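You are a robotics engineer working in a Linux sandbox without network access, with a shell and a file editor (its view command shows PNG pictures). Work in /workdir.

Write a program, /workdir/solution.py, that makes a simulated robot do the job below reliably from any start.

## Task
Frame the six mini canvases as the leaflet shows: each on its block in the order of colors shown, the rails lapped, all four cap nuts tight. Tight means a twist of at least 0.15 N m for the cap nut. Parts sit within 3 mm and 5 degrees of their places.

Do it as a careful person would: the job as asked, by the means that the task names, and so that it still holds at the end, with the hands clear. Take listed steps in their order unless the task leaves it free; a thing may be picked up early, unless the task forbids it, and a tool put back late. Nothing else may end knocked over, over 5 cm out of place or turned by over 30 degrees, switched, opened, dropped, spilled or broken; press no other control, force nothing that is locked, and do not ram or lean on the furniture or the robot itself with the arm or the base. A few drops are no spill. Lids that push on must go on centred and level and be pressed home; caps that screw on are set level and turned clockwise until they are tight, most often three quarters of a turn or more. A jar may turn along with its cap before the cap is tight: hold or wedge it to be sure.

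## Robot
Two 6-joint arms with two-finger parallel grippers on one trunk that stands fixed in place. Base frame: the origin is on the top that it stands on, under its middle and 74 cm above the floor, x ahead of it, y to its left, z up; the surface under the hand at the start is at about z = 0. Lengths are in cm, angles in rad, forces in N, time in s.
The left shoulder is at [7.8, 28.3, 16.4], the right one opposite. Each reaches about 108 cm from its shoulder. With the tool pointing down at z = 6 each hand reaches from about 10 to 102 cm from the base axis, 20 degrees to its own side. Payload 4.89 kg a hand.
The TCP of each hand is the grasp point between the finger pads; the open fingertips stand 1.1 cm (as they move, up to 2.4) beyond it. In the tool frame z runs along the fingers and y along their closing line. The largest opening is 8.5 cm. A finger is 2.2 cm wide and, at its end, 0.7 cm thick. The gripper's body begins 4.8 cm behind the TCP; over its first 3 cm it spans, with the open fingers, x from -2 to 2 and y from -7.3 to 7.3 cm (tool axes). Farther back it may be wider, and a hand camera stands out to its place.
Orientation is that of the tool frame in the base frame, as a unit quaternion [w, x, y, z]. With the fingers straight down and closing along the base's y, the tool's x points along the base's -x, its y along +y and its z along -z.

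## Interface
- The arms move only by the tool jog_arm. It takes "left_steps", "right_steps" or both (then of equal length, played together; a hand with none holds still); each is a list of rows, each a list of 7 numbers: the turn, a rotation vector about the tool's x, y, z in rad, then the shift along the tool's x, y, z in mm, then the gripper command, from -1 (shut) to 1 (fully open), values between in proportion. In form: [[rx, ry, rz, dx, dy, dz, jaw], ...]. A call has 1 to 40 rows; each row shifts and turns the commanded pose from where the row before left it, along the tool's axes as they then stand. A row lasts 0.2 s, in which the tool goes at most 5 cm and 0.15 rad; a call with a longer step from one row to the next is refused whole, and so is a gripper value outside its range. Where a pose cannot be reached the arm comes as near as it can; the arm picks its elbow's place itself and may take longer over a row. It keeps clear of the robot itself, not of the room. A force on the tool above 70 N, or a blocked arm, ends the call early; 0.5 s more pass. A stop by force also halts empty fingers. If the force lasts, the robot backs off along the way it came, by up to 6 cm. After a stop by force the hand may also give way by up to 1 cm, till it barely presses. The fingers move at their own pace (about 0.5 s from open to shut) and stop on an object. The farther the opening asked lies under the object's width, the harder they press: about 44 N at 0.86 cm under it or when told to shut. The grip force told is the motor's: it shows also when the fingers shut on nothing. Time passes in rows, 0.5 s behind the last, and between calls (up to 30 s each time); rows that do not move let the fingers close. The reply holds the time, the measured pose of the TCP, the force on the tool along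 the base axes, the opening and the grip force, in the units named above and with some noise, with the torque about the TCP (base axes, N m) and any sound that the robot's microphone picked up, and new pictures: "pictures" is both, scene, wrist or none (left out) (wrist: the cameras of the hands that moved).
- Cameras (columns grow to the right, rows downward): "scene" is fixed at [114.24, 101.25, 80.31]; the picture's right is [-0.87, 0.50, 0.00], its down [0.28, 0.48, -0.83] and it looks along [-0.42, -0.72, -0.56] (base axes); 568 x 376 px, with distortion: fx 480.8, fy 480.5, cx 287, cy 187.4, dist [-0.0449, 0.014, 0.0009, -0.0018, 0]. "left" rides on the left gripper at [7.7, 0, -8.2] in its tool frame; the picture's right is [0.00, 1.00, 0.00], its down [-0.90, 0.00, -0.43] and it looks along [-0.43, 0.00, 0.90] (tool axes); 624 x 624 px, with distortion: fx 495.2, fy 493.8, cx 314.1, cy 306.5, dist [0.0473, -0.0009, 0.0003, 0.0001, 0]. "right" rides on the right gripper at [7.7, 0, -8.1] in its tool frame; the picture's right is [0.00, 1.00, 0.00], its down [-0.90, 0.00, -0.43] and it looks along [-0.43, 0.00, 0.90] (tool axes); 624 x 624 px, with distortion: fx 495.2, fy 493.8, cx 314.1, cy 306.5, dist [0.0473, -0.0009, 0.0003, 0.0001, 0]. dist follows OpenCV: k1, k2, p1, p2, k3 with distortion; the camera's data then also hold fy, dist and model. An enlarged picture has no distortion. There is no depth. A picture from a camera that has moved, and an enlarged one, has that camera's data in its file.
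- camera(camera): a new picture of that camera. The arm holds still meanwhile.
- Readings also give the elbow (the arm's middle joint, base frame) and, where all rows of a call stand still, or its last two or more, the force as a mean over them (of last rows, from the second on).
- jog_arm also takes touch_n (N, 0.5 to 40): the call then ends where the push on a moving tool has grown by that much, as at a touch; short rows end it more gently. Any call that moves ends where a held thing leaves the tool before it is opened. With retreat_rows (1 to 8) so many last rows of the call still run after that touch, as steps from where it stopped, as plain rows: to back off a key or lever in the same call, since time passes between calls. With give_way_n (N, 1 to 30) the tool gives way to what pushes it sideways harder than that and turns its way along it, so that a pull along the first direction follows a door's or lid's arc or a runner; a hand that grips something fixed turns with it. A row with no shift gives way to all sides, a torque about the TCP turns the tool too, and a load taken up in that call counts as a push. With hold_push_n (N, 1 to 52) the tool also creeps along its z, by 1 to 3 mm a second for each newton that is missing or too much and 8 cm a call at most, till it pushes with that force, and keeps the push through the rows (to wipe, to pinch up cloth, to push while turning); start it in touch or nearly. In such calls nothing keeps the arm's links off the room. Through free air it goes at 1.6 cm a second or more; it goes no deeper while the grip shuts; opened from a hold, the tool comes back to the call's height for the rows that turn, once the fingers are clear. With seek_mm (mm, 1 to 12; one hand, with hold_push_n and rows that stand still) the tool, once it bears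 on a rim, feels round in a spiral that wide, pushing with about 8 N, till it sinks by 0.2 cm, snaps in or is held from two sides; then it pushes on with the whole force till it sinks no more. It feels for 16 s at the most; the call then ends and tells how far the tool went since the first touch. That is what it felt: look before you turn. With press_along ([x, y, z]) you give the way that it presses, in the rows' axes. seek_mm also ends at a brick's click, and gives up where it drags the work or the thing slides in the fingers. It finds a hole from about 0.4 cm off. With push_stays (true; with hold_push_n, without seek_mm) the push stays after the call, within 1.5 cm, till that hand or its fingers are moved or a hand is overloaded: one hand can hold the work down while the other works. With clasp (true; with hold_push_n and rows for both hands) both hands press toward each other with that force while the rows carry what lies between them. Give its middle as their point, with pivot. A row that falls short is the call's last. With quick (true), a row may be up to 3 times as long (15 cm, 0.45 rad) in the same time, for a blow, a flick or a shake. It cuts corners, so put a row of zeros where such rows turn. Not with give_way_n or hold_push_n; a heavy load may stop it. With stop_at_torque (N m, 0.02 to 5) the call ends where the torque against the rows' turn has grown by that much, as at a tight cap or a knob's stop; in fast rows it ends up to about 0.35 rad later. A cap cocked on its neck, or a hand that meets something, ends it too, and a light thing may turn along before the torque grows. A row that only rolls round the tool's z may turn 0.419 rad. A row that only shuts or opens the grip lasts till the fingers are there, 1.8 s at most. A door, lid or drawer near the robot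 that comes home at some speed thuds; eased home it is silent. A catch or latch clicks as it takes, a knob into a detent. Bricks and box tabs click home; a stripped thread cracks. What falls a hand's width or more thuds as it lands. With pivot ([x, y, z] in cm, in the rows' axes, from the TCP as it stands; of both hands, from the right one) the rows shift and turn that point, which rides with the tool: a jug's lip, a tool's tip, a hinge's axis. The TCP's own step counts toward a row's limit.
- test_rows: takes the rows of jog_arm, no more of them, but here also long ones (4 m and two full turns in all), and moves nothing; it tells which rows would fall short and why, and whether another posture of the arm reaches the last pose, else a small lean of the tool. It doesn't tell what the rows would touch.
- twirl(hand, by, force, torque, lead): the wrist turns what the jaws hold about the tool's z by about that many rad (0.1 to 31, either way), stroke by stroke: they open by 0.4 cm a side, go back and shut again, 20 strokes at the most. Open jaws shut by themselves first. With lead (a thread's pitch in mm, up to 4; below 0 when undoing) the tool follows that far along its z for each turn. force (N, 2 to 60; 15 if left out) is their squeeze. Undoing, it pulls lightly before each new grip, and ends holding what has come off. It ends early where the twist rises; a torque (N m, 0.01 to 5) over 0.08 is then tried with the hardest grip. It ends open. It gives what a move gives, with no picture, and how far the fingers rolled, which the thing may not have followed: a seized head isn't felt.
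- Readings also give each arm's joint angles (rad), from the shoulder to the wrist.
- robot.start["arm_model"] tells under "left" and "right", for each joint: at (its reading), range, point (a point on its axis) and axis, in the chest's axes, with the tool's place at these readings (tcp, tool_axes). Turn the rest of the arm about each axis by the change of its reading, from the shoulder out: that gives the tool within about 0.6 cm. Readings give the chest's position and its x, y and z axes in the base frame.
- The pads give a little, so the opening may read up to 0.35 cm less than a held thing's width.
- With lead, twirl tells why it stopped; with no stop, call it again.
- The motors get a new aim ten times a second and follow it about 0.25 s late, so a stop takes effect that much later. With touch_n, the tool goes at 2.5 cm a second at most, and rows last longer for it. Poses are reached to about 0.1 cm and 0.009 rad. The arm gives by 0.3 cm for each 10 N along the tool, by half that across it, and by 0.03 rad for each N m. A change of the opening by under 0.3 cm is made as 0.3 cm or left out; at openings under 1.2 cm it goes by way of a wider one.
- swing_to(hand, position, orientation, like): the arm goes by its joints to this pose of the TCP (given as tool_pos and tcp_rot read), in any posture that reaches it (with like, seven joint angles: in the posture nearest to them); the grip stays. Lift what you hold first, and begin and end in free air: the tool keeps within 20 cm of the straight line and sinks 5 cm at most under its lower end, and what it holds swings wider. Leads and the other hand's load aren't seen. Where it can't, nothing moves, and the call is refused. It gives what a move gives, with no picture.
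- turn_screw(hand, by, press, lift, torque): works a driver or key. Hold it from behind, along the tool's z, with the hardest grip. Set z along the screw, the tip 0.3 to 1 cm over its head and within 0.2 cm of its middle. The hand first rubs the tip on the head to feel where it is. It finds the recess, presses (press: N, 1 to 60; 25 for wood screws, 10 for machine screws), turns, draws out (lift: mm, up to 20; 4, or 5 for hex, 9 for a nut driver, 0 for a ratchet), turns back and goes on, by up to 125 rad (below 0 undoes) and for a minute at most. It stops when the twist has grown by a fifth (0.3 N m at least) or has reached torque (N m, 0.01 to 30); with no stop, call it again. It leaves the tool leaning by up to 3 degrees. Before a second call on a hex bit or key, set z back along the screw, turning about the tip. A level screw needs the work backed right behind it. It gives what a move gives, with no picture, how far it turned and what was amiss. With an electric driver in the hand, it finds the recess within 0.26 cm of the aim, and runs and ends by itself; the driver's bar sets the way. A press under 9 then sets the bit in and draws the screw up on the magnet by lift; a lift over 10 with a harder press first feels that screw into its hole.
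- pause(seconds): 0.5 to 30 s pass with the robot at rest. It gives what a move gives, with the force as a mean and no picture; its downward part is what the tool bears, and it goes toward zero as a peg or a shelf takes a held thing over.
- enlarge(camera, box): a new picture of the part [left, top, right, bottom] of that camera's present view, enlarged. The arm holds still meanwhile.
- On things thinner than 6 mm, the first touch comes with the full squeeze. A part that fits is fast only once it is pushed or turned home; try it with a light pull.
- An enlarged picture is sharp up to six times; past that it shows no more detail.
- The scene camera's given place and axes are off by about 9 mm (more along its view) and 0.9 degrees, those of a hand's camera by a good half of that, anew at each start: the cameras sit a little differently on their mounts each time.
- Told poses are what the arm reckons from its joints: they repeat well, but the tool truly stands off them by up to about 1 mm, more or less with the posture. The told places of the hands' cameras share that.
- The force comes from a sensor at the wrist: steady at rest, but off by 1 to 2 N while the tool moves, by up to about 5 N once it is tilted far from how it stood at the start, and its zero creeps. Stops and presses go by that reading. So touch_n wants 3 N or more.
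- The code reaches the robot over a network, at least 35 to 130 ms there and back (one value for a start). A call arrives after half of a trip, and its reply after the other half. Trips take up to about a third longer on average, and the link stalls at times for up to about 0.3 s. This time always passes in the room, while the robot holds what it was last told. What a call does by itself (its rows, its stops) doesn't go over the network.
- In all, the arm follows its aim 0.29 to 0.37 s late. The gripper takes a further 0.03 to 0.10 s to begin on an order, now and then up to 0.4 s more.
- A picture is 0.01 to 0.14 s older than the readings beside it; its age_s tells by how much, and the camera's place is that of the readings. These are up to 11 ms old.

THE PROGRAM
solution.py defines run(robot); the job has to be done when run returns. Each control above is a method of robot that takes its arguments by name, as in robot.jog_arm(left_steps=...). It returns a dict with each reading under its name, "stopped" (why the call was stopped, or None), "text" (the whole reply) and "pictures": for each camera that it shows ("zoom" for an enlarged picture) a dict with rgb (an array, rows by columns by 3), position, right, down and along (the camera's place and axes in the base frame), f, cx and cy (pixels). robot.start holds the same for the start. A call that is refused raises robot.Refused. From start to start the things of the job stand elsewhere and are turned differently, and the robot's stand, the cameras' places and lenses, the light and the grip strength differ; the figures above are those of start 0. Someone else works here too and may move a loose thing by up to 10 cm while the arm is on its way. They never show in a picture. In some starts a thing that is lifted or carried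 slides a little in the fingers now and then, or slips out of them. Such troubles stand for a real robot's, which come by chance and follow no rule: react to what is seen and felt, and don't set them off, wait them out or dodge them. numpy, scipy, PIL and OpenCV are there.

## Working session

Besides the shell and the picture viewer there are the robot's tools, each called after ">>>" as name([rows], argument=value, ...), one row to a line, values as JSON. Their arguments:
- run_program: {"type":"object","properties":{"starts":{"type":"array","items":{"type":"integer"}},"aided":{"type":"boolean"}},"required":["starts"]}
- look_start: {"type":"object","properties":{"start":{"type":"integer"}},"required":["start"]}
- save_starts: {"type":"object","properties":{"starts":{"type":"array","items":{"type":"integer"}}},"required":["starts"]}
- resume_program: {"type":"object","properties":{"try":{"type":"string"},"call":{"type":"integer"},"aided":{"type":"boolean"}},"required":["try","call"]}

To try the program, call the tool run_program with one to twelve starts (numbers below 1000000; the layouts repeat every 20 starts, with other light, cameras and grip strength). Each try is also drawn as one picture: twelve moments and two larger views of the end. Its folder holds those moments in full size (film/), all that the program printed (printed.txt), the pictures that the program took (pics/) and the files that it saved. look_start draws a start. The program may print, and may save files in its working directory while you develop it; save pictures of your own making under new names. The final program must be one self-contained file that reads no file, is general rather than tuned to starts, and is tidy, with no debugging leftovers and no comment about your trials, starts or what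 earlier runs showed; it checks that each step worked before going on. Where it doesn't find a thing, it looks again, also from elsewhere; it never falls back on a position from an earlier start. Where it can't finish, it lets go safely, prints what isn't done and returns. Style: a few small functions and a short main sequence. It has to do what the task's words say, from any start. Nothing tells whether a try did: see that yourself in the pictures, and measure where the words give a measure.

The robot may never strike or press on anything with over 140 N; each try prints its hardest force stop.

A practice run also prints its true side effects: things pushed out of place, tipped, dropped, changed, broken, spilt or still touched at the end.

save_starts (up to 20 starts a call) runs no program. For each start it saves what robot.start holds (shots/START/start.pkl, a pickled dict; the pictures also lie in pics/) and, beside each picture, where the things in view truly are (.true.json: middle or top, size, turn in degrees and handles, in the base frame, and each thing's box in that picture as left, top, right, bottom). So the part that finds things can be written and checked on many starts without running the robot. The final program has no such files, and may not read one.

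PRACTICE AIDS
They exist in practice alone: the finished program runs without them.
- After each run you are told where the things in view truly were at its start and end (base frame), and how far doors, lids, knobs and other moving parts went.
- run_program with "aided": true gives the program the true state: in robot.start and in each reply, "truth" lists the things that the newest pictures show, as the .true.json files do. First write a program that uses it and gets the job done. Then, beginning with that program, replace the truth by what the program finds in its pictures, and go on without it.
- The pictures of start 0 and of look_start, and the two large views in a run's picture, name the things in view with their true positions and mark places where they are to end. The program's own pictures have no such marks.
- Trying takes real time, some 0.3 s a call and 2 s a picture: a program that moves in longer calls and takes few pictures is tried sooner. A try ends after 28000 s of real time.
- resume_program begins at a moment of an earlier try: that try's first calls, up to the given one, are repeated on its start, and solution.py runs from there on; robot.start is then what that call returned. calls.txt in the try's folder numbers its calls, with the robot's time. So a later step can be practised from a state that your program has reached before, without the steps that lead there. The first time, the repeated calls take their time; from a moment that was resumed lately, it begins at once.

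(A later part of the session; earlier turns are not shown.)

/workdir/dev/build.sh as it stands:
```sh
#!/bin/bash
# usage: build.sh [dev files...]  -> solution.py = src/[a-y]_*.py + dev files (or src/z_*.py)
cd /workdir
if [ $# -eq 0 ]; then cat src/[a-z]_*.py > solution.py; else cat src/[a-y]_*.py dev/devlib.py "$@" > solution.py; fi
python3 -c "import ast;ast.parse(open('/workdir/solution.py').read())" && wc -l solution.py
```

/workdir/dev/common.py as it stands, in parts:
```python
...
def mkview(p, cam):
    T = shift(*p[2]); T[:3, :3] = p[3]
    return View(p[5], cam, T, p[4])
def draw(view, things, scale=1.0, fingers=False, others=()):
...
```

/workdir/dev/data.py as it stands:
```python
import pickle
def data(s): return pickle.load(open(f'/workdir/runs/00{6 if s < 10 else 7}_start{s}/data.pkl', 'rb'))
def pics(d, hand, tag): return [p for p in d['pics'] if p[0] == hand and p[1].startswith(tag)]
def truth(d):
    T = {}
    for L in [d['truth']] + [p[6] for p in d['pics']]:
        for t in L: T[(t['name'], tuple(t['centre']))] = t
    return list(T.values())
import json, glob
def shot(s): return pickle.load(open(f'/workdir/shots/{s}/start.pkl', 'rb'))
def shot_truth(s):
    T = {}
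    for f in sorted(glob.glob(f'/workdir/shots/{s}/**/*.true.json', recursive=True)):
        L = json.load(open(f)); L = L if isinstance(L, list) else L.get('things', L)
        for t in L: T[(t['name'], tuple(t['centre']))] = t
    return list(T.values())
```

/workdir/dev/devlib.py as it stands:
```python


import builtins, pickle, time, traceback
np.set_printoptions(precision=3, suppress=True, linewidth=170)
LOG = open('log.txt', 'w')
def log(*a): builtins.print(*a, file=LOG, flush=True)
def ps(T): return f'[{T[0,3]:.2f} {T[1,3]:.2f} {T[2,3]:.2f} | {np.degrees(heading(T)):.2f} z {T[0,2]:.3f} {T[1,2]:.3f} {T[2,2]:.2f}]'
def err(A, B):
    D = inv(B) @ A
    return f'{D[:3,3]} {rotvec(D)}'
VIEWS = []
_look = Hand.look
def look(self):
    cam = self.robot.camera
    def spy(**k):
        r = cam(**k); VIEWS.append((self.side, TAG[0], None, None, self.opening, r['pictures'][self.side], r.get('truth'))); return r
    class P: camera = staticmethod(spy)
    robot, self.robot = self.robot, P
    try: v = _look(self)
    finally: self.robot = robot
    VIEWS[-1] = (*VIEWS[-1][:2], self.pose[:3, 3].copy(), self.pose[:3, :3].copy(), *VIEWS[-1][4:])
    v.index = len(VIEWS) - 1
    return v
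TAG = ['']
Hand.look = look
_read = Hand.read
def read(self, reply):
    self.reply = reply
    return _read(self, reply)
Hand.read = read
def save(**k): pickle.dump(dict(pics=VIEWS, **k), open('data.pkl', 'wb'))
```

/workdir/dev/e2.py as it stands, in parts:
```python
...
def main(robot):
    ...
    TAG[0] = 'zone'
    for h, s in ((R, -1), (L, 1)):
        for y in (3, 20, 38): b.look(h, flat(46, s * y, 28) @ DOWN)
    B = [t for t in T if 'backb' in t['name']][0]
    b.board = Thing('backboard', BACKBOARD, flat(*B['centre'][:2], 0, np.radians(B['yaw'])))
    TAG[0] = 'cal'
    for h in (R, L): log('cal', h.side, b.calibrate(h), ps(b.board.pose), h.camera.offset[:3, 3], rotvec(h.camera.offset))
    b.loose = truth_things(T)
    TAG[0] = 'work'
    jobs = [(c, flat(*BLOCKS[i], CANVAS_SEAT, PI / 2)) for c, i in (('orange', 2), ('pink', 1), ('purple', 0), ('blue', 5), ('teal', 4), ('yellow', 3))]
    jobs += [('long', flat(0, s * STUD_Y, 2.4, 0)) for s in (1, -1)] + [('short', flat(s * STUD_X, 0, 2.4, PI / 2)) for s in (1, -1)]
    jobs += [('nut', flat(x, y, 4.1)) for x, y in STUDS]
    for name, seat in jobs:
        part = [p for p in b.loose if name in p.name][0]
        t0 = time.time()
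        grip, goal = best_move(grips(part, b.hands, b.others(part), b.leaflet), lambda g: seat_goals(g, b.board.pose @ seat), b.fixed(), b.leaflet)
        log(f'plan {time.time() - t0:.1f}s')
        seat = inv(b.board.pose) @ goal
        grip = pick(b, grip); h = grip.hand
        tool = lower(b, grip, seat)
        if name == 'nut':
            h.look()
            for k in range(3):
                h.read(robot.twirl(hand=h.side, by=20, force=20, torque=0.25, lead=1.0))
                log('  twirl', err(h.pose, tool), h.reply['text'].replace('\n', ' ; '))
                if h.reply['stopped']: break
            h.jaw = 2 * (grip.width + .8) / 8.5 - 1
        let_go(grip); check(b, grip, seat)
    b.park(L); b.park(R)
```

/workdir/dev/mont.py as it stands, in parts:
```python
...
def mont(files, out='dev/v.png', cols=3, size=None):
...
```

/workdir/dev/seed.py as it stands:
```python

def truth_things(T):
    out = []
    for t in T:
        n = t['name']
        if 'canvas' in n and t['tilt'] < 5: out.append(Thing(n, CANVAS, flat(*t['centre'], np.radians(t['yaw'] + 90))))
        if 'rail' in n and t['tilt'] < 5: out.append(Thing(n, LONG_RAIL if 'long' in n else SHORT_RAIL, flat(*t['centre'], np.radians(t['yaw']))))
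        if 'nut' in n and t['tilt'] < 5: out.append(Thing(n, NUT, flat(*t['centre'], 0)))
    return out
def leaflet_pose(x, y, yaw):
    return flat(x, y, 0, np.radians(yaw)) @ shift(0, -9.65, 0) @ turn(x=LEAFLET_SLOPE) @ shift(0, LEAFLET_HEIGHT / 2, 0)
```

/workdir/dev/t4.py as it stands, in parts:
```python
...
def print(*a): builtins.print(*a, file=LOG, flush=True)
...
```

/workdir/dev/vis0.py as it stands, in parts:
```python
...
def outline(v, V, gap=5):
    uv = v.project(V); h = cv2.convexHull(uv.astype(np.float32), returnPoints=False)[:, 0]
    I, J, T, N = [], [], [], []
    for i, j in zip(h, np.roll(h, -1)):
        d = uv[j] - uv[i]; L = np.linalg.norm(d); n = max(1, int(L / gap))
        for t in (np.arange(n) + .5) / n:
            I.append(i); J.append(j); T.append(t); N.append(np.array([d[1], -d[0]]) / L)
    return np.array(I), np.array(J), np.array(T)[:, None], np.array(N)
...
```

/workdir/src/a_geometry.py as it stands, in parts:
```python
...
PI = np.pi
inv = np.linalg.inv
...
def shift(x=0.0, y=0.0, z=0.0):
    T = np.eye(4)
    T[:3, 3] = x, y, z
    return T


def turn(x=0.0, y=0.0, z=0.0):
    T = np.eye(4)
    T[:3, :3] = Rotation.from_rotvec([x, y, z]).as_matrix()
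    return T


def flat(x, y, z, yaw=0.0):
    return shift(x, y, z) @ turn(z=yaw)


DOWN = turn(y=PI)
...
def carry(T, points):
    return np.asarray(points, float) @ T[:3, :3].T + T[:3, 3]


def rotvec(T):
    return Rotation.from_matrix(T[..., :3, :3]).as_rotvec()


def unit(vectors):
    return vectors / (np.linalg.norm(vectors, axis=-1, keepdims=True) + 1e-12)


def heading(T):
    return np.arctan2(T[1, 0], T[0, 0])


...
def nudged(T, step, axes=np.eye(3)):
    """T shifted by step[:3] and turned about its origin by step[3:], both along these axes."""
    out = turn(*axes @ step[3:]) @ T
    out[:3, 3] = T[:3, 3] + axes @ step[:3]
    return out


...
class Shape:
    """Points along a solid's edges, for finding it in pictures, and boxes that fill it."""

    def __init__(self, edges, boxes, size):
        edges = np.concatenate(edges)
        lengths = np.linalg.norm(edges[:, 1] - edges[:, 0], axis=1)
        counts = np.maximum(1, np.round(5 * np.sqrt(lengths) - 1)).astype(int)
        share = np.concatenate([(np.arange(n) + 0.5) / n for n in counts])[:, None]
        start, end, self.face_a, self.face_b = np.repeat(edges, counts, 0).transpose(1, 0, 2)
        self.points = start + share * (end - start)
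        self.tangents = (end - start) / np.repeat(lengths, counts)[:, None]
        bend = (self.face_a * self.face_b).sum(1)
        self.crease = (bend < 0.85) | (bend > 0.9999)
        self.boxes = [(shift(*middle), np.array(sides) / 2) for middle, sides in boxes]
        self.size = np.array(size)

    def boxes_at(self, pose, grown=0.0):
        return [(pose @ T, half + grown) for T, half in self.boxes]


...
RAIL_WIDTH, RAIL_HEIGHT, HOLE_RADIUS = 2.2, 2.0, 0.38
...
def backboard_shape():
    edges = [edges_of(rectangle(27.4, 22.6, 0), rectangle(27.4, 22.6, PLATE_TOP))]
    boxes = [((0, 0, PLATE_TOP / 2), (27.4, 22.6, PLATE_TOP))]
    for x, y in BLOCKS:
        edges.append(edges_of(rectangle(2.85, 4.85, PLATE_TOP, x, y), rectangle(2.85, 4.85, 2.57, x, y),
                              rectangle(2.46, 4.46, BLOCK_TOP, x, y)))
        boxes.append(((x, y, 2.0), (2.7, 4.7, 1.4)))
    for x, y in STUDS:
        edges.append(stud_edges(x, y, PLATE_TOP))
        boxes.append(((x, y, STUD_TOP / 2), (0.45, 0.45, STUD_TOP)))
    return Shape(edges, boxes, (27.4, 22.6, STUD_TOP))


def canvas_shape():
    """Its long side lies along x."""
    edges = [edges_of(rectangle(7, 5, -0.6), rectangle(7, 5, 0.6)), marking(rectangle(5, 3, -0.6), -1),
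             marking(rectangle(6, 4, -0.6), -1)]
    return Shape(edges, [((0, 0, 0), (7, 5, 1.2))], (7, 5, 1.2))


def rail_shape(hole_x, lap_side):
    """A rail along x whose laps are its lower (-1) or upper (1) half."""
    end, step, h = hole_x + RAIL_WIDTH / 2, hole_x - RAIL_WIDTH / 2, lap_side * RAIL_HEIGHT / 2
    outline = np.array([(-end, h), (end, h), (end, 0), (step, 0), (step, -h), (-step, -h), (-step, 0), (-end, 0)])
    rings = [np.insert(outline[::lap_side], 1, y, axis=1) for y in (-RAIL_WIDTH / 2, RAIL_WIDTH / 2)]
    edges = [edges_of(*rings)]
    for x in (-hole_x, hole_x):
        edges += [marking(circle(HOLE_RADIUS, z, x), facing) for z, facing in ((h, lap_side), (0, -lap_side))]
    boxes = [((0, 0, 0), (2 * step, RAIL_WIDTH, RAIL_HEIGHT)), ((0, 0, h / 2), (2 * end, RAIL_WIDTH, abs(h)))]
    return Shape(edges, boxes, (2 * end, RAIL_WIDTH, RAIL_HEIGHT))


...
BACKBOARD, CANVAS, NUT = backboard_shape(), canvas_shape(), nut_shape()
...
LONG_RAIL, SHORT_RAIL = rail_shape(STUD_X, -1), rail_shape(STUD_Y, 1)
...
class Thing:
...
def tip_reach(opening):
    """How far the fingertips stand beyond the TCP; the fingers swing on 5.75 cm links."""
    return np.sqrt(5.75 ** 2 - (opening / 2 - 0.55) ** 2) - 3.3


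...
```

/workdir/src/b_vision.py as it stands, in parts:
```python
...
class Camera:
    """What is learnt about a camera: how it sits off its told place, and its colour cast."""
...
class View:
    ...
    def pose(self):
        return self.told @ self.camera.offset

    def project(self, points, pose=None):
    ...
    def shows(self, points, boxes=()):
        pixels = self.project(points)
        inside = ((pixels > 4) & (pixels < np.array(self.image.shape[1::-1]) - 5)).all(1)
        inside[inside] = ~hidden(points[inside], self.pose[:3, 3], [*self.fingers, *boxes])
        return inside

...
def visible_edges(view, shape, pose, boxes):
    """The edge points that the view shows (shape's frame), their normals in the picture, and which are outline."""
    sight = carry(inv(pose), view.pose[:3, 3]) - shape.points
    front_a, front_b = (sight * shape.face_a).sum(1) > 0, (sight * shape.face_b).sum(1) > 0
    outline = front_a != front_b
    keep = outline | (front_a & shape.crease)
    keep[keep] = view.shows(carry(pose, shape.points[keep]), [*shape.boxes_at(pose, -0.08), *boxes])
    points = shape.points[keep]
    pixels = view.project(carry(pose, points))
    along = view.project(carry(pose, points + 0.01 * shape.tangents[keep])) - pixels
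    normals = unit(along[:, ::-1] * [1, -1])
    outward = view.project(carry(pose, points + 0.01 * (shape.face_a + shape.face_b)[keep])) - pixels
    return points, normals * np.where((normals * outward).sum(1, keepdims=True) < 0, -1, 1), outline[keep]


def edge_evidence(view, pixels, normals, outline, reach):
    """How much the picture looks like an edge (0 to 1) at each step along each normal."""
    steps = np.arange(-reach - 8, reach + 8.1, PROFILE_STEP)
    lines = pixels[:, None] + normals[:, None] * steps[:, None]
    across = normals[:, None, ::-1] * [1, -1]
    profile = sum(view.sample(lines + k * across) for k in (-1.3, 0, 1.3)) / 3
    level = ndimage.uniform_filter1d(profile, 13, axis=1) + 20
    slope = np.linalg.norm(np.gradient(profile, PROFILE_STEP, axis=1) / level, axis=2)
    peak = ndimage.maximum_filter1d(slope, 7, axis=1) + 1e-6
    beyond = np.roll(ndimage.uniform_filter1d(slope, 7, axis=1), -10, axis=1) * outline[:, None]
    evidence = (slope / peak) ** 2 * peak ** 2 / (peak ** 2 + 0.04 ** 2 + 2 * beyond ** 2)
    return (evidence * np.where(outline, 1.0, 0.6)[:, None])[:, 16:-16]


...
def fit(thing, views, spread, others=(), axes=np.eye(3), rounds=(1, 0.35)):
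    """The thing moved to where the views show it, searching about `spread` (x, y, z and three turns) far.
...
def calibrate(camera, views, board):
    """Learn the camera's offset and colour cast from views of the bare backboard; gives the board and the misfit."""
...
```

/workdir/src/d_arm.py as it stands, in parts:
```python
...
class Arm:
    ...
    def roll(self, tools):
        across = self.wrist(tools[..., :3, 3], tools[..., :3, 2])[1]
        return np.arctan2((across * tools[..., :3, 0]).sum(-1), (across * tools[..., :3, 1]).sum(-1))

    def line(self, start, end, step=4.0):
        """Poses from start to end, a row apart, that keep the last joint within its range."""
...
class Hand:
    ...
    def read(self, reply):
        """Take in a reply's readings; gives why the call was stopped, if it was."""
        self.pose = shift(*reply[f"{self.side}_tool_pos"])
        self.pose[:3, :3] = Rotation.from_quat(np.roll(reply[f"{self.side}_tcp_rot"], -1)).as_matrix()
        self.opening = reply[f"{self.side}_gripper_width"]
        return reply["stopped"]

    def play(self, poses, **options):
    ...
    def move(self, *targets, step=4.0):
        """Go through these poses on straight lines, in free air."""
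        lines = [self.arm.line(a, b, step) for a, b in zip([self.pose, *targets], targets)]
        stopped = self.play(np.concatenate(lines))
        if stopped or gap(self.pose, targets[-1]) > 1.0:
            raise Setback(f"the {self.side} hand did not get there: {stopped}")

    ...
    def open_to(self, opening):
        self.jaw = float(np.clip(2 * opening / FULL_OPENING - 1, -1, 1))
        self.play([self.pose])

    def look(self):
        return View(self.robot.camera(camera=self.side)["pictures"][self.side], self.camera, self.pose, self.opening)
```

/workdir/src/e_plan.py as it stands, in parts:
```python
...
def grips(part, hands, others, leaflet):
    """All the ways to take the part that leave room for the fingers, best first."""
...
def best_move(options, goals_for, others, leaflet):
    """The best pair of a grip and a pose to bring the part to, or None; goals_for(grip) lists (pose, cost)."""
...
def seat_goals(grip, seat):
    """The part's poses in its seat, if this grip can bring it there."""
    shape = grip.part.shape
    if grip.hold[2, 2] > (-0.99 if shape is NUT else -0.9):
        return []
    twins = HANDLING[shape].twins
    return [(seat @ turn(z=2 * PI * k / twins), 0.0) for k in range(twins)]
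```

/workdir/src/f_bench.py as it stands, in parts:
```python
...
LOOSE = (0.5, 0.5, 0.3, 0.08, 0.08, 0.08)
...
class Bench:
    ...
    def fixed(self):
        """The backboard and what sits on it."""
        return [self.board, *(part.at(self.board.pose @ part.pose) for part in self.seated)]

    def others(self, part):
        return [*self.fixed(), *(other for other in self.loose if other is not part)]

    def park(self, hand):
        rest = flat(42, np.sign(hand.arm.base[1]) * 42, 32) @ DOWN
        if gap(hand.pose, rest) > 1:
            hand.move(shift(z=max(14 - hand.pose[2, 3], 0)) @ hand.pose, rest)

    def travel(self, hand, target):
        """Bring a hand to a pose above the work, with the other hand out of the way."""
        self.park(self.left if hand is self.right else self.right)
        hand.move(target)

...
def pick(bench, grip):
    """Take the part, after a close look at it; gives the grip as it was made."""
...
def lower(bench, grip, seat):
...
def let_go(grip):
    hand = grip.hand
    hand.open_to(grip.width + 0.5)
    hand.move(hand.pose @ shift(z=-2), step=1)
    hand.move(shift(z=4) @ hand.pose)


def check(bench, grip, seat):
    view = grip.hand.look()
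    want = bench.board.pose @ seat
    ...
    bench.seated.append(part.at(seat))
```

```bash
cd /workdir && cut -c1-700 runs/011_start14/log.txt
```

```text
cal right 0.20100396162477047 [54.72 -0.19 0.00 | -173.10 z 0.000 0.000 1.00] [-0.014 -0.092  0.102] [-0.005 -0.008  0.014]
cal left 0.17676489386580066 [54.71 -0.14 0.00 | -173.01 z 0.000 0.000 1.00] [-0.027  0.559  0.272] [ 0.001 -0.004  0.001]
plan 0.1s
pick orange mini canvas left 0.92 [44.60 22.44 1.34 | 179.91 z 0.025 0.011 1.00] moved [-0.101  0.057 -0.16 ] [ 0.011 -0.025 -0.001] view 19 w 5.00 6.10
  flat 0.89 [44.59 22.45 1.30 | 180.00 z 0.000 0.000 1.00]
  at False [ 0.068 -0.006  0.001] [-0.    -0.     0.004]
  shut 5.0 38.4 [-0.3, -0.2, 0.6]
  held 0.94 [0.055 0.012 0.065] [ 0.003 -0.008  0.005] [-0.01 -0.01 1.76 | 0.08 z -0.008 0.003 -1.00] view 20
  board 0.94 [54.69 -0.13 0.01 | -172.97 z -0.002 0.002 1.00]
  above [ 0.02   0.021 -0.001] [-0.001  0.    -0.002]
  down True [0.008 0.04  0.089] [-0.001  0.    -0.003] [-0.5, -0.3, 0.9] [0.02, -0.08, 0.01] 5.0
  check 0.95 [-0.019 -0.058 -0.063] [-0.    -0.017  0.001] view 21 t 93.1
plan 0.1s
pick pink mini canvas left 0.89 [55.61 39.42 1.26 | -179.89 z -0.019 0.002 1.00] moved [-0.111  0.075 -0.238] [0.002 0.019 0.002] view 22 w 5.00 6.10
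  flat 0.88 [55.61 39.43 1.31 | -179.91 z -0.000 0.000 1.00]
  at False [ 0.036 -0.037  0.026] [-0.004 -0.    -0.   ]
  shut 5.0 31.4 [0.0, -0.1, 0.8]
  held 0.93 [0.004 0.016 0.133] [-0.    -0.007 -0.   ] [-0.03 0.01 1.66 | 0.03 z -0.007 0.002 -1.00] view 23
  board 0.93 [54.69 -0.11 0.05 | -172.99 z -0.001 -0.004 1.00]
  above [-0.026  0.016 -0.03 ] [ 0.001  0.003 -0.   ]
  down True [-0.035  0.015  0.05 ] [ 0.001  0.003 -0.   ] [-0.2, -0.3, 0.1] [0.01, -0.06, 0.04] 5.0
  check 0.94 [-0.009 -0.051 -0.048] [-0.002 -0.016  0.001] view 24 t 121.8
plan 0.1s
pick purple mini canvas left 0.91 [44.63 30.93 1.35 | 179.96 z 0.026 -0.005 1.00] moved [-0.129  0.07  -0.149] [-0.005 -0.026 -0.001] view 25 w 5.00 6.10
  flat 0.89 [44.61 30.93 1.32 | 179.94 z 0.000 -0.000 1.00]
  at False [-0.039  0.061 -0.012] [ 0.     0.002 -0.001]
  shut 5.0 31.2 [-0.6, -0.2, 0.6]
  held 0.94 [-0.008 -0.092  0.078] [-0.002 -0.008  0.002] [0.03 0.03 1.75 | -0.08 z -0.006 -0.002 -1.00] view 26
  board 0.95 [54.72 -0.12 0.08 | -173.06 z 0.002 -0.002 1.00]
  above [-0.039 -0.001 -0.083] [-0.004  0.003  0.004]
  down True [-0.008  0.004  0.127] [-0.004  0.003  0.004] [-0.3, -0.1, 0.7] [-0.02, -0.07, 0.02] 5.0
  check 0.92 [-0.012  0.014 -0.057] [-0.002 -0.019 -0.005] view 27 t 149.7
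plan 0.1s
pick blue mini canvas left 0.94 [64.78 34.71 1.38 | 160.52 z 0.016 -0.010 1.00] moved [-0.109  0.057 -0.124] [-0.005 -0.018  0.009] view 28 w 5.00 6.10
  flat 0.93 [64.78 34.71 1.34 | 160.51 z 0.000 -0.000 1.00]
  at False [ 0.017 -0.015 -0.017] [ 0.002 -0.    -0.001]
  shut 5.0 30.8 [-0.3, 0.2, 1.3]
  held 0.96 [-0.022  0.005 -0.196] [-0.009 -0.006  0.003] [-0.04 0.01 2.04 | -0.16 z -0.006 -0.010 -1.00] view 29
  board 0.94 [54.70 -0.13 0.01 | -172.96 z -0.004 -0.000 1.00]
  above [0.028 0.012 0.042] [ 0.005  0.001 -0.   ]
  down True [0.001 0.059 0.011] [ 0.002  0.004 -0.   ] [-0.1, -0.3, 0.9] [0.0, -0.02, 0.03] 5.0
  check 0.95 [ 0.001 -0.047 -0.06 ] [-0.005 -0.018 -0.001] view 30 t 172.7
plan 0.1s
pick teal mini canvas left 0.93 [44.67 39.44 1.29 | 179.93 z 0.019 -0.003 1.00] moved [-0.167  0.06  -0.206] [-0.003 -0.019 -0.001] view 31 w 5.00 6.10
  flat 0.93 [44.69 39.44 1.24 | 179.86 z 0.000 -0.000 1.00]
  at False [ 0.039 -0.038  0.032] [-0.006 -0.002 -0.   ]
  shut 5.0 38.2 [-0.7, -0.2, 0.5]
  held 0.97 [0.133 0.009 0.165] [-0.002 -0.011 -0.001] [0.11 0.02 1.62 | 0.08 z -0.013 0.004 -1.00] view 32
  board 0.94 [54.70 -0.12 0.02 | -172.98 z -0.000 0.001 1.00]
  above [-0.067 -0.004  0.024] [0.001 0.    0.001]
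  down True [-0.071  0.05  -0.605] [-0.001 -0.001 -0.001] [-0.5, -0.7, 0.8] [0.05, -0.09, 0.02] 5.0
  held 0.96 [ 0.013  0.011 -0.622] [-0.006 -0.001  0.   ] [0.13 0.01 2.24 | 0.05 z -0.013 -0.002 -1.00] view 33
  board 0.90 [54.68 -0.12 0.01 | -173.00 z -0.000 -0.002 1.00]
  above [-0.021  0.005 -0.034] [ 0.002 -0.002  0.003]
  down True [-0.011  0.007  0.016] [ 0.002 -0.002  0.003] [-0.3, -0.1, 0.3] [-0.04, -0.04, 0.03] 5.0
  check 0.94 [-0.045 -0.006 -0.06 ] [-0.002 -0.018  0.   ] view 34 t 209.0
plan 0.1s
pick yellow mini canvas left 0.90 [55.71 25.24 1.39 | 178.06 z 0.027 -0.004 1.00] moved [-0.114  0.054 -0.115] [-0.003 -0.027  0.001] view 35 w 5.00 6.10
  flat 0.87 [55.71 25.24 1.35 | 178.06 z 0.000 -0.000 1.00]
  at False [ 0.005 -0.051  0.006] [ 0.    -0.    -0.008]
  shut 5.0 32.2 [-0.2, -0.3, 1.0]
  held 0.97 [-0.004  0.056  0.078] [-0.    -0.011  0.008] [-0.01 0.01 1.75 | -0.01 z -0.011 -0.000 -1.00] view 36
  board 0.97 [54.68 -0.15 0.06 | -172.93 z 0.006 -0.005 1.00]
  above [0.017 0.026 0.034] [ 0.006 -0.002  0.003]
  down True [-0.024 -0.049  0.035] [ 0.006 -0.002  0.003] [-0.4, 0.0, 0.4] [-0.04, -0.04, 0.01] 5.0
  check 0.97 [-0.006  0.011 -0.052] [-0.004 -0.017 -0.001] view 37 t 235.5
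plan 0.0s
pick long rail right 0.89 [55.41 -37.51 1.62 | 175.78 z -0.006 0.004 1.00] moved [-0.112  0.098 -0.281] [ 0.003  0.006 -0.004] view 38 w 2.20 3.30
  flat 0.90 [55.41 -37.50 1.61 | 175.78 z -0.000 0.000 1.00]
  at False [-0.045  0.011  0.11 ] [-0.    -0.002 -0.002]
  shut 2.19 38.3 [-1.3, 0.3, 1.3]
  held 0.91 [0.055 0.092 0.095] [ 0.    -0.016  0.003] [-6.51 -0.11 2.24 | -0.08 z -0.018 0.001 -1.00] view 39
  board 0.95 [54.76 -0.23 -0.07 | -173.19 z 0.001 -0.003 1.00]
  above [-0.063 -0.024  0.022] [0.003 0.003 0.001]
  down True [-0.028  0.011 -0.038] [0.003 0.003 0.001] [0.0, -0.6, 0.3] [0.06, 0.04, 0.01] 2.19
  check 0.95 [-0.024 -0.133 -0.176] [-0.002 -0.014 -0.007] view 40 t 267.9
plan 0.0s
pick long rail right 0.88 [56.29 -25.95 1.60 | 175.80 z 0.005 -0.010 1.00] moved [-0.097  0.142 -0.296] [-0.01  -0.006 -0.004] view 41 w 2.20 3.30
  flat 0.88 [56.29 -25.96 1.62 | 175.78 z 0.000 -0.000 1.00]
  at False [-0.071  0.016  0.1  ] [-0.002  0.     0.002]
  shut 2.19 31.4 [-0.2, -0.7, 1.0]
Traceback (most recent call last):
  File "solution.py", line 912, in run
    try: main(robot)
         ~~~~^^^^^^^
  File "solution.py", line 940, in main
    grip = pick(b, grip); h = grip.hand
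  File "solution.py", line 813, in pick
    hand.move(shift(z=HOVER + 0.5) @ hand.pose, step=2)
    ~~~~~~~~~^^^^^^^^^^^^^^^^^^^^^^^^^^^^^^^^^^^^^^^^^^
  File "solution.py", line 589, in move
    raise Setback(f"the {self.side} hand did not get there: {stopped}")
<run_path>.Setback: the right hand did not get there: stopped in row 4 (right hand): the held thing left the tool; the commanded pose is now the measured one
```

```bash
cd /workdir/dev && cat >> common.py <<'E'
def load(run): return pickle.load(open(glob.glob(f'/workdir/runs/{run}*/data.pkl')[0], 'rb'))
def camera_of(t, r):
    c = Camera(); c.offset = nudged(np.eye(4), np.r_[t, r]); return c
def crop(view, things, centre, half, scale, **k):
    im = draw(view, things, scale, **k); u = (view.project(np.array(centre, float)) * scale).astype(int); h = int(half * scale)
    im = cv2.copyMakeBorder(im, h, h, h, h, cv2.BORDER_CONSTANT)
    u = np.clip(u, 0, im.shape[0] - 2 * h)
    return im[u[1]:u[1] + 2 * h, u[0]:u[0] + 2 * h]
E
cat > t1.py <<'E'
from common import *
d = load('011')['pics']
cl = camera_of([-0.027, 0.559, 0.272], [0.001, -0.004, 0.001]); cr = camera_of([-0.014, -0.092, 0.102], [-0.005, -0.008, 0.014])
v = mkview(d[22], cl); t = Thing('c', CANVAS, flat(55.52, 39.43, 1.5, 0))
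a = crop(v, [t], (55.5, 39.5, 2), 130, 3)
v = mkview(d[38], cr); t = Thing('r', LONG_RAIL, flat(55.3, -37.49, 1.9, np.radians(175.78)))
b = crop(v, [t], (44.5, -36.7, 2), 78, 5)
v = mkview(d[39], cr); c = cv2.resize(draw(v, [], 1.5, fingers=True), (780, 780))
v = mkview(d[36], cl); e = cv2.resize(draw(v, [], 1.5, fingers=True), (780, 780))
mont([a, b, c, e], 'v.png', 2)
E
python3 t1.py
```

```text
(no output)
```

View /workdir/dev/v.png

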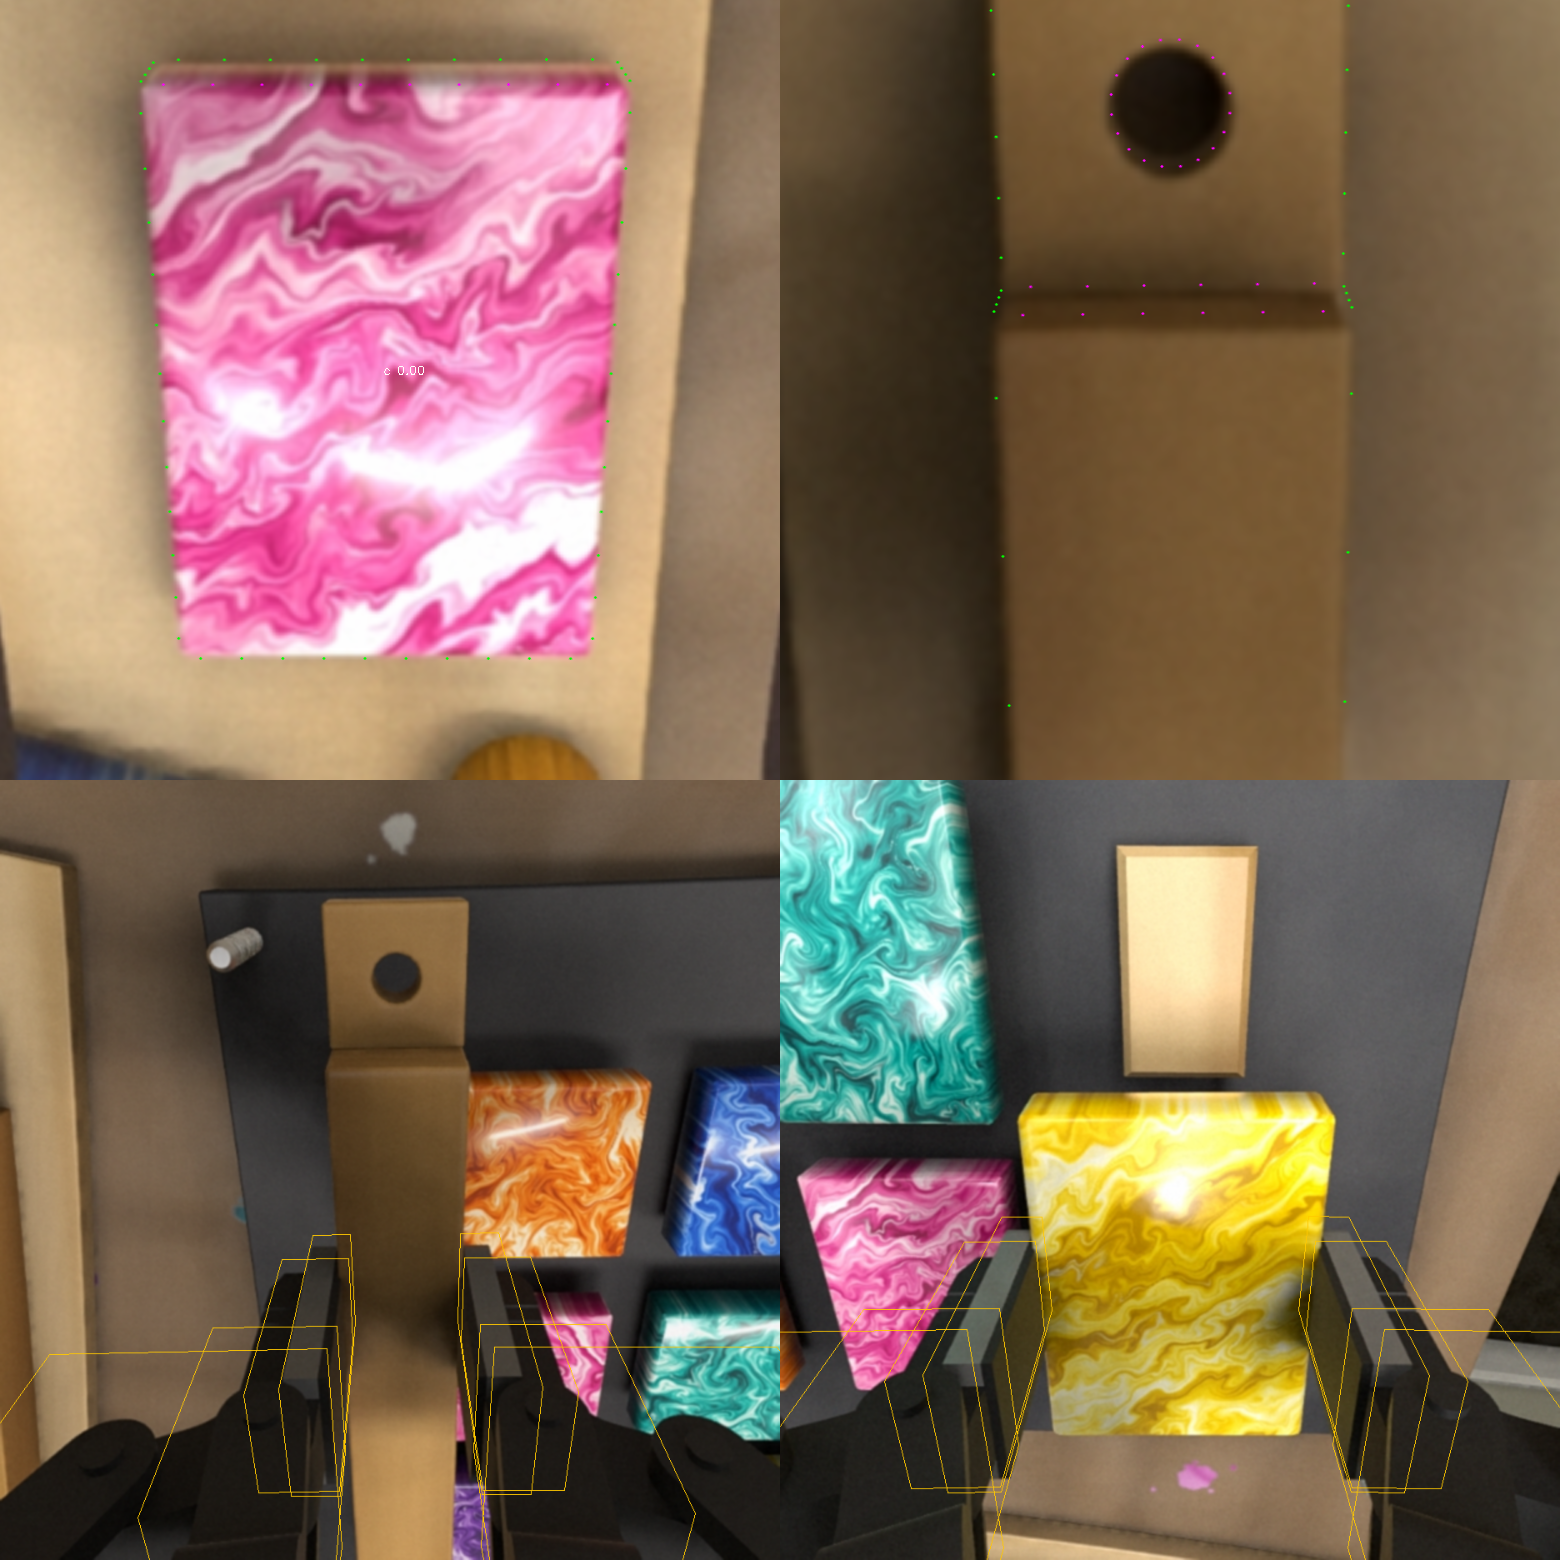

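```bash
cd /workdir/dev && cat > t2.py <<'E'
from common import *
from collections import defaultdict
d = load('011')['pics']
cl = camera_of([-0.027, 0.559, 0.272], [0.001, -0.004, 0.001]); cr = camera_of([-0.014, -0.092, 0.102], [-0.005, -0.008, 0.014])
def resid(v, t, acc):
    pts, n, o = visible_edges(v, t.shape, t.pose, [])
    W = carry(t.pose, pts); px = v.project(W); ev = edge_evidence(v, px, n, o * False, 4)
    st = (np.arange(ev.shape[1]) - ev.shape[1] // 2) * .5
    k = ev.argmax(1); off = np.array([(e[max(j-2,0):j+3] * st[max(j-2,0):j+3]).sum() / e[max(j-2,0):j+3].sum() for e, j in zip(ev, k)])
    dist = carry(inv(v.pose), W)[:, 2]
    eye = carry(inv(t.pose), v.pose[:3, 3]); sg = np.sign(eye[0])
    for p, r, dd, e in zip(pts, off, dist, ev.max(1)):
        i = np.linalg.norm(t.shape.points - p, axis=1).argmin(); tg = np.abs(t.shape.tangents[i])
        if tg.max() < .999 or (t.shape is not CANVAS and abs(np.hypot(abs(p[0]) - t.shape.size[0] / 2 + 1.1, p[1]) - .38) < .03): key = ('hole',)
        elif tg[0] > .99: key = ('alongx', round(abs(p[1]), 1), round(p[2], 1))
        elif tg[1] > .99: key = ('alongy', round(p[0] * sg, 1), round(p[2], 1))
        else: key = ('vert',)
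        if e > .2: acc[key].append(r * dd / 495)
for idx, cam, shape, z, poses in (((19, 22, 25, 28, 31, 35), cl, CANVAS, 1.5, [(44.55, 22.45, 0), (55.55, 39.43, 0), (44.55, 30.93, 0), (64.72, 34.7, 160.5), (44.6, 39.44, 0), (55.65, 25.24, 178)]), ((38, 41), cr, LONG_RAIL, 1.9, [(55.35, -37.5, 175.8), (56.25, -25.95, 175.8)])):
    acc = defaultdict(list)
    for i, p in zip(idx, poses):
        v = mkview(d[i], cam); t = fit(Thing('c', shape, flat(p[0], p[1], z, np.radians(p[2]))), [v], (.2, .2, 0, 0, 0, .01)); resid(v, t, acc); print(ps if 0 else t.pose[:3, 3])
    for k, r in acc.items(): print(k, len(r), f'{np.median(r):.3f} {np.std(r):.3f}')
E
python3 t2.py
```

```text
[44.625 22.457  1.5  ]
[55.546 39.429  1.5  ]
[44.46  30.932  1.5  ]
[64.734 34.736  1.5  ]
[44.654 39.439  1.5  ]
[55.664 25.248  1.5  ]
('alongy', np.float64(3.5), np.float64(-0.6)) 60 -0.017 0.070
('alongx', np.float64(2.5), np.float64(0.6)) 144 -0.019 0.032
('alongy', np.float64(-3.5), np.float64(0.6)) 60 -0.069 0.052
('alongy', np.float64(3.5), np.float64(0.6)) 60 0.013 0.057
('vert',) 47 -0.062 0.037
[ 55.392 -37.5     1.9  ]
[ 56.26  -25.955   1.9  ]
('alongx', np.float64(1.1), np.float64(1.0)) 86 -0.021 0.025
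('vert',) 32 -0.034 0.022
('alongx', np.float64(1.1), np.float64(0.0)) 25 -0.011 0.020
('alongy', np.float64(11.5), np.float64(1.0)) 12 -0.014 0.005
('alongy', np.float64(11.5), np.float64(0.0)) 12 0.052 0.034
('alongy', np.float64(13.7), np.float64(0.0)) 12 0.017 0.010
('alongy', np.float64(13.7), np.float64(-1.0)) 12 -0.026 0.013
('hole',) 40 -0.028 0.021
```

```bash
cd /workdir && python3 - <<'E'
s=open('src/a_geometry.py').read()
s=s.replace("def __init__(self, edges, boxes, size):","def __init__(self, edges, boxes, size, rounding=0.0):")
s=s.replace('''        self.boxes = [(shift(*middle)''','''        self.rounding = rounding
        self.cores = self.points - rounding * (self.face_a + self.face_b) / (1 + bend)[:, None]
        self.boxes = [(shift(*middle)''')
s=s.replace("(7, 5, 1.2))], (7, 5, 1.2))","(7, 5, 1.2))], (7, 5, 1.2), 0.15)")
s=s.replace("return Shape(edges, boxes, (2 * end, RAIL_WIDTH, RAIL_HEIGHT))","return Shape(edges, boxes, (2 * end, RAIL_WIDTH, RAIL_HEIGHT), 0.1)")
s=s.replace("for y in (-RAIL_WIDTH / 2, RAIL_WIDTH / 2)]","for y in (-1.088, 1.088)]")
open('src/a_geometry.py','w').write(s)
s=open('src/b_vision.py').read()
a=s.index("    keep[keep] = view.shows"); b=s.index("def edge_evidence")
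s=s[:a]+'''    keep[keep] = view.shows(carry(pose, shape.points[keep]), [*shape.boxes_at(pose, -0.08), *boxes])
    facing, rim = unit(shape.face_a + shape.face_b)[keep], unit(np.cross(shape.tangents, sight))[keep]
    rim *= np.where((rim * facing).sum(1, keepdims=True) < 0, -1, 1)
    points = shape.cores[keep] + shape.rounding * np.where(outline[keep, None], rim, facing)
    pixels = view.project(carry(pose, points))
    along, outward = (view.project(carry(pose, points + 0.01 * way)) - pixels for way in (shape.tangents[keep], rim))
    normals = unit(along[:, ::-1] * [1, -1])
    return points, normals * np.where((normals * outward).sum(1, keepdims=True) < 0, -1, 1), outline[keep]


'''+s[b:]
open('src/b_vision.py','w').write(s)
E
cd dev && cat > t3.py <<'E'
from common import *
exec(open('seed.py').read())
d = load('011')['pics']; T = data(14)['truth']
for r in (0, .08, .15):
    BACKBOARD.rounding = r; BACKBOARD.cores = BACKBOARD.points - r * (BACKBOARD.face_a + BACKBOARD.face_b) / (1 + (BACKBOARD.face_a * BACKBOARD.face_b).sum(1))[:, None]
    C = {}
    for h in ('right', 'left'):
        c = C[h] = Camera(); b, m = calibrate(c, [mkview(p, c) for p in d if p[0] == h and p[1] == 'cal'], Thing('b', BACKBOARD, flat(54.7, -.1, 0, np.radians(-173))))
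        print(r, h, f'{m:.3f}', b.pose[:2, 3], f'{np.degrees(heading(b.pose)):.2f}', c.offset[:3, 3], rotvec(c.offset))
    L = truth_things(T)
    for i, n in ((19, 'orange'), (22, 'pink'), (25, 'purple'), (28, 'blue'), (31, 'teal'), (35, 'yellow'), (38, 'long'), (41, 'long')):
        p = [t for t in L if n in t.name][0]; L.remove(p)
        f = fit(p, [mkview(d[i], C[d[i][0]])], LOOSE); print('  ', n, f'{f.score:.2f}', f.pose[:3, 3] - p.pose[:3, 3], f.pose[:2, 2])
E
python3 t3.py
```

```text
0 right 0.201 [54.723 -0.186] -173.10 [-0.014 -0.092  0.102] [-0.005 -0.008  0.014]
0 left 0.177 [54.709 -0.136] -173.01 [-0.027  0.559  0.272] [ 0.001 -0.004  0.001]
   orange 0.90 [ 0.013 -0.052  0.045] [0.018 0.01 ]
   pink 0.88 [ 0.036 -0.076 -0.028] [-0.019  0.004]
   purple 0.91 [ 0.058 -0.068  0.015] [ 0.012 -0.007]
   blue 0.93 [ 0.007 -0.064  0.064] [ 0.006 -0.011]
   teal 0.92 [ 0.044 -0.061 -0.071] [-0.031  0.004]
   yellow 0.90 [ 0.048 -0.054  0.044] [ 0.015 -0.001]
   long 0.91 [ 0.075 -0.104  0.035] [-0.007  0.004]
   long 0.87 [ 0.025 -0.148 -0.068] [ 0.009 -0.007]
0.08 right 0.190 [54.723 -0.186] -173.10 [-0.014 -0.078  0.116] [-0.004 -0.008  0.014]
0.08 left 0.168 [54.709 -0.136] -173.01 [-0.026  0.572  0.285] [ 0.001 -0.004  0.001]
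   orange 0.89 [ 0.021 -0.051  0.034] [0.017 0.01 ]
   pink 0.88 [ 0.046 -0.075 -0.037] [-0.019  0.004]
   purple 0.90 [ 0.062 -0.068  0.012] [ 0.012 -0.006]
   blue 0.93 [ 0.017 -0.068  0.05 ] [ 0.004 -0.012]
   teal 0.92 [ 0.054 -0.061 -0.081] [-0.031  0.004]
   yellow 0.90 [ 0.057 -0.054  0.036] [ 0.014 -0.002]
   long 0.91 [ 0.087 -0.104  0.022] [-0.006  0.004]
   long 0.86 [ 0.035 -0.143 -0.093] [ 0.01  -0.012]
0.15 right 0.203 [54.723 -0.186] -173.10 [-0.013 -0.067  0.129] [-0.004 -0.008  0.013]
0.15 left 0.177 [54.709 -0.136] -173.00 [-0.026  0.582  0.296] [ 0.002 -0.004  0.001]
   orange 0.88 [ 0.028 -0.051  0.021] [0.014 0.01 ]
   pink 0.88 [ 0.054 -0.075 -0.045] [-0.018  0.004]
   purple 0.90 [ 0.07  -0.068  0.003] [ 0.012 -0.006]
   blue 0.91 [ 0.024 -0.07   0.037] [ 0.002 -0.011]
   teal 0.92 [ 0.063 -0.061 -0.09 ] [-0.031  0.004]
   yellow 0.91 [ 0.068 -0.054  0.027] [ 0.016 -0.   ]
   long 0.91 [ 0.096 -0.104  0.007] [-0.006  0.004]
   long 0.87 [ 0.046 -0.148 -0.094] [ 0.009 -0.007]
```

```bash
cd /workdir && sed -i 's/return Shape(edges, boxes, (27.4, 22.6, STUD_TOP))/return Shape(edges, boxes, (27.4, 22.6, STUD_TOP), 0.08)/' src/a_geometry.py && python3 - <<'E'
s=open('dev/e2.py').read()
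s=s.replace("    TAG[0] = 'work'\n","""    TAG[0] = 'work'
    for h in (L, R):
        for w in (5, 2.2, 0.0):
            h.open_to(w); P = b.board.pose @ flat(10.8, 0, 1.4 + tip_reach(w), 0) @ DOWN
            P = min((P, P @ turn(z=PI)), key=lambda p: abs(h.arm.roll(p)))
            b.travel(h, shift(z=6) @ P); h.move(shift(z=.8) @ P)
            t = h.play(h.arm.line(h.pose, shift(z=-1) @ P, .1), touch_n=3); log('touch', h.side, w, h.opening, err(h.pose, P), t); h.move(shift(z=6) @ P)
""")
a=s.index("    for name, seat in jobs:"); 
s=s[:a]+'''    for name, seat in jobs:
      for attempt in range(3):
       try:
        part = [p for p in b.loose if name in p.name][0]
        grip, goal = best_move(grips(part, b.hands, b.others(part), b.leaflet), lambda g: seat_goals(g, b.board.pose @ seat), b.fixed(), b.leaflet)
        seat = inv(b.board.pose) @ goal; h = grip.hand
        grip = pick(b, grip)
        tool = lower(b, grip, seat)
        if name == 'nut':
            h.look()
            for k in range(3):
                h.read(robot.twirl(hand=h.side, by=20, force=20, torque=0.25, lead=1.0))
                log('  twirl', err(h.pose, tool), {k: v for k, v in h.reply.items() if k not in robot.start or k in ('time', 'stopped', h.side + '_gripper_width', h.side + '_joint angles')})
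                if k == 0: log(h.reply['text'][-400:].replace('\\n', ' ; '))
                if h.reply['stopped']: break
        let_go(grip); check(b, grip, seat); break
       except Setback as e:
        log('SETBACK', e)
        if h.opening > grip.width - .5 and h.jaw < 2 * (grip.width - .5) / 8.5 - 1: return
        h.open_to(8.5); h.move(shift(z=12) @ h.pose); h.read(robot.jog_arm(**{h.side + '_steps': [[0] * 6 + [1]]}, pictures='both'))
        b.loose = [t for t in truth_things(h.reply['truth']) if t.pose[2, 3] < 2.1]
    b.park(L); b.park(R)
'''
open('dev/e2.py','w').write(s)
E
dev/build.sh dev/seed.py dev/e2.py
```

```text
964 solution.py
```

>>> run_program(starts=[14], aided=true)

```text
start 14: the program ran to its end; ended at 285 s after 193 calls; force stops 0; side effects: ff teal is still touched; picture: runs/012_start14/film.png
truly, at the start (base frame, cm): frame backboard middle [54.7, -0.1, 2.2], turned -173.0 degrees; long rail middle [55.3, -37.4, 1.9], turned 176.0 degrees; short rail middle [56.8, -31.7, 1.9], turned 176.0 degrees; long rail middle [56.2, -25.8, 1.9], turned 176.0 degrees; short rail middle [57.6, -20.1, 1.9], turned 176.0 degrees; purple mini canvas middle [44.5, 31.0, 1.5], turned 90.0 degrees; pink mini canvas middle [55.5, 39.5, 1.5], turned 90.0 degrees; orange mini canvas middle [44.5, 22.5, 1.5], turned 90.0 degrees; yellow mini canvas middle [55.6, 25.3, 1.5], turned 88.0 degrees; teal mini canvas middle [44.5, 39.5, 1.5], turned 90.0 degrees; blue mini canvas middle [64.7, 34.8, 1.5], turned 70.0 degrees; cap nut middle [63.7, 24.2, 1.6], turned -33.0 degrees; cap nut middle [66.6, 19.6, 1.6], turned 149.0 degrees; cap nut middle [61.9, 19.2, 1.6], turned 104.0 degrees; cap nut middle [62.0, 41.4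, 1.6], turned 105.0 degrees; parts board middle [52.5, 31.0, 0.5], turned 90.0 degrees
truly, at the end (base frame, cm): frame backboard middle [54.7, -0.1, 2.2], turned -173.0 degrees; long rail middle [55.3, -37.4, 1.9], turned 176.0 degrees; short rail middle [56.8, -31.7, 1.9], turned 176.0 degrees; long rail middle [56.2, -25.8, 1.9], turned 176.0 degrees; short rail middle [57.6, -20.1, 1.9], turned 176.0 degrees; purple mini canvas middle [62.1, -3.4, 2.6], turned 7.0 degrees; pink mini canvas middle [55.2, -4.2, 2.6], turned 7.0 degrees; orange mini canvas middle [48.2, -5.1, 2.6], turned 7.0 degrees; yellow mini canvas middle [55.6, 25.3, 1.5], turned 88.0 degrees; teal mini canvas middle [54.3, 4.3, 5.6], turned 7.0 degrees; blue mini canvas middle [47.2, 3.3, 2.6], turned 7.0 degrees; cap nut middle [63.7, 24.2, 1.6], turned -33.0 degrees; cap nut middle [66.6, 19.6, 1.6], turned 149.0 degrees; cap nut middle [61.9, 19.2, 1.6], turned 104.0 degrees; cap nut middle [62.0, 41.4, 1.6], turned 105.0 degrees; parts board middle [52.5, 31.0, 0.5], turned 90.0 degrees
```

```bash
cd /workdir && grep touch runs/012_start14/log.txt | head -6 | cut -c1-100;  sed -n '/pick long/,$p' runs/012_start14/log.txt | cut -c1-600
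```

```text
touch left 5 5.03 [ 0.016  0.022 -0.011] [-0.     0.008  0.004] stopped in row 10 (left hand): the f
touch left 2.2 2.24 [0.054 0.037 0.014] [-0.     0.004 -0.006] stopped in row 11 (left hand): the fo
touch left 0.0 0.0 [-0.009 -0.022  0.034] [ 0.004 -0.002  0.002] stopped in row 11 (left hand): the 
touch right 5 5.0 [-0.033  0.006  0.049] [ 0. -0. -0.] stopped in row 11 (right hand): the force on 
touch right 2.2 2.19 [0.022 0.053 0.054] [ 0.004 -0.006 -0.   ] stopped in row 12 (right hand): the 
touch right 0.0 0.0 [ 0.024 -0.048  0.084] [ 0.004 -0.002 -0.   ] stopped in row 11 (right hand): th
```

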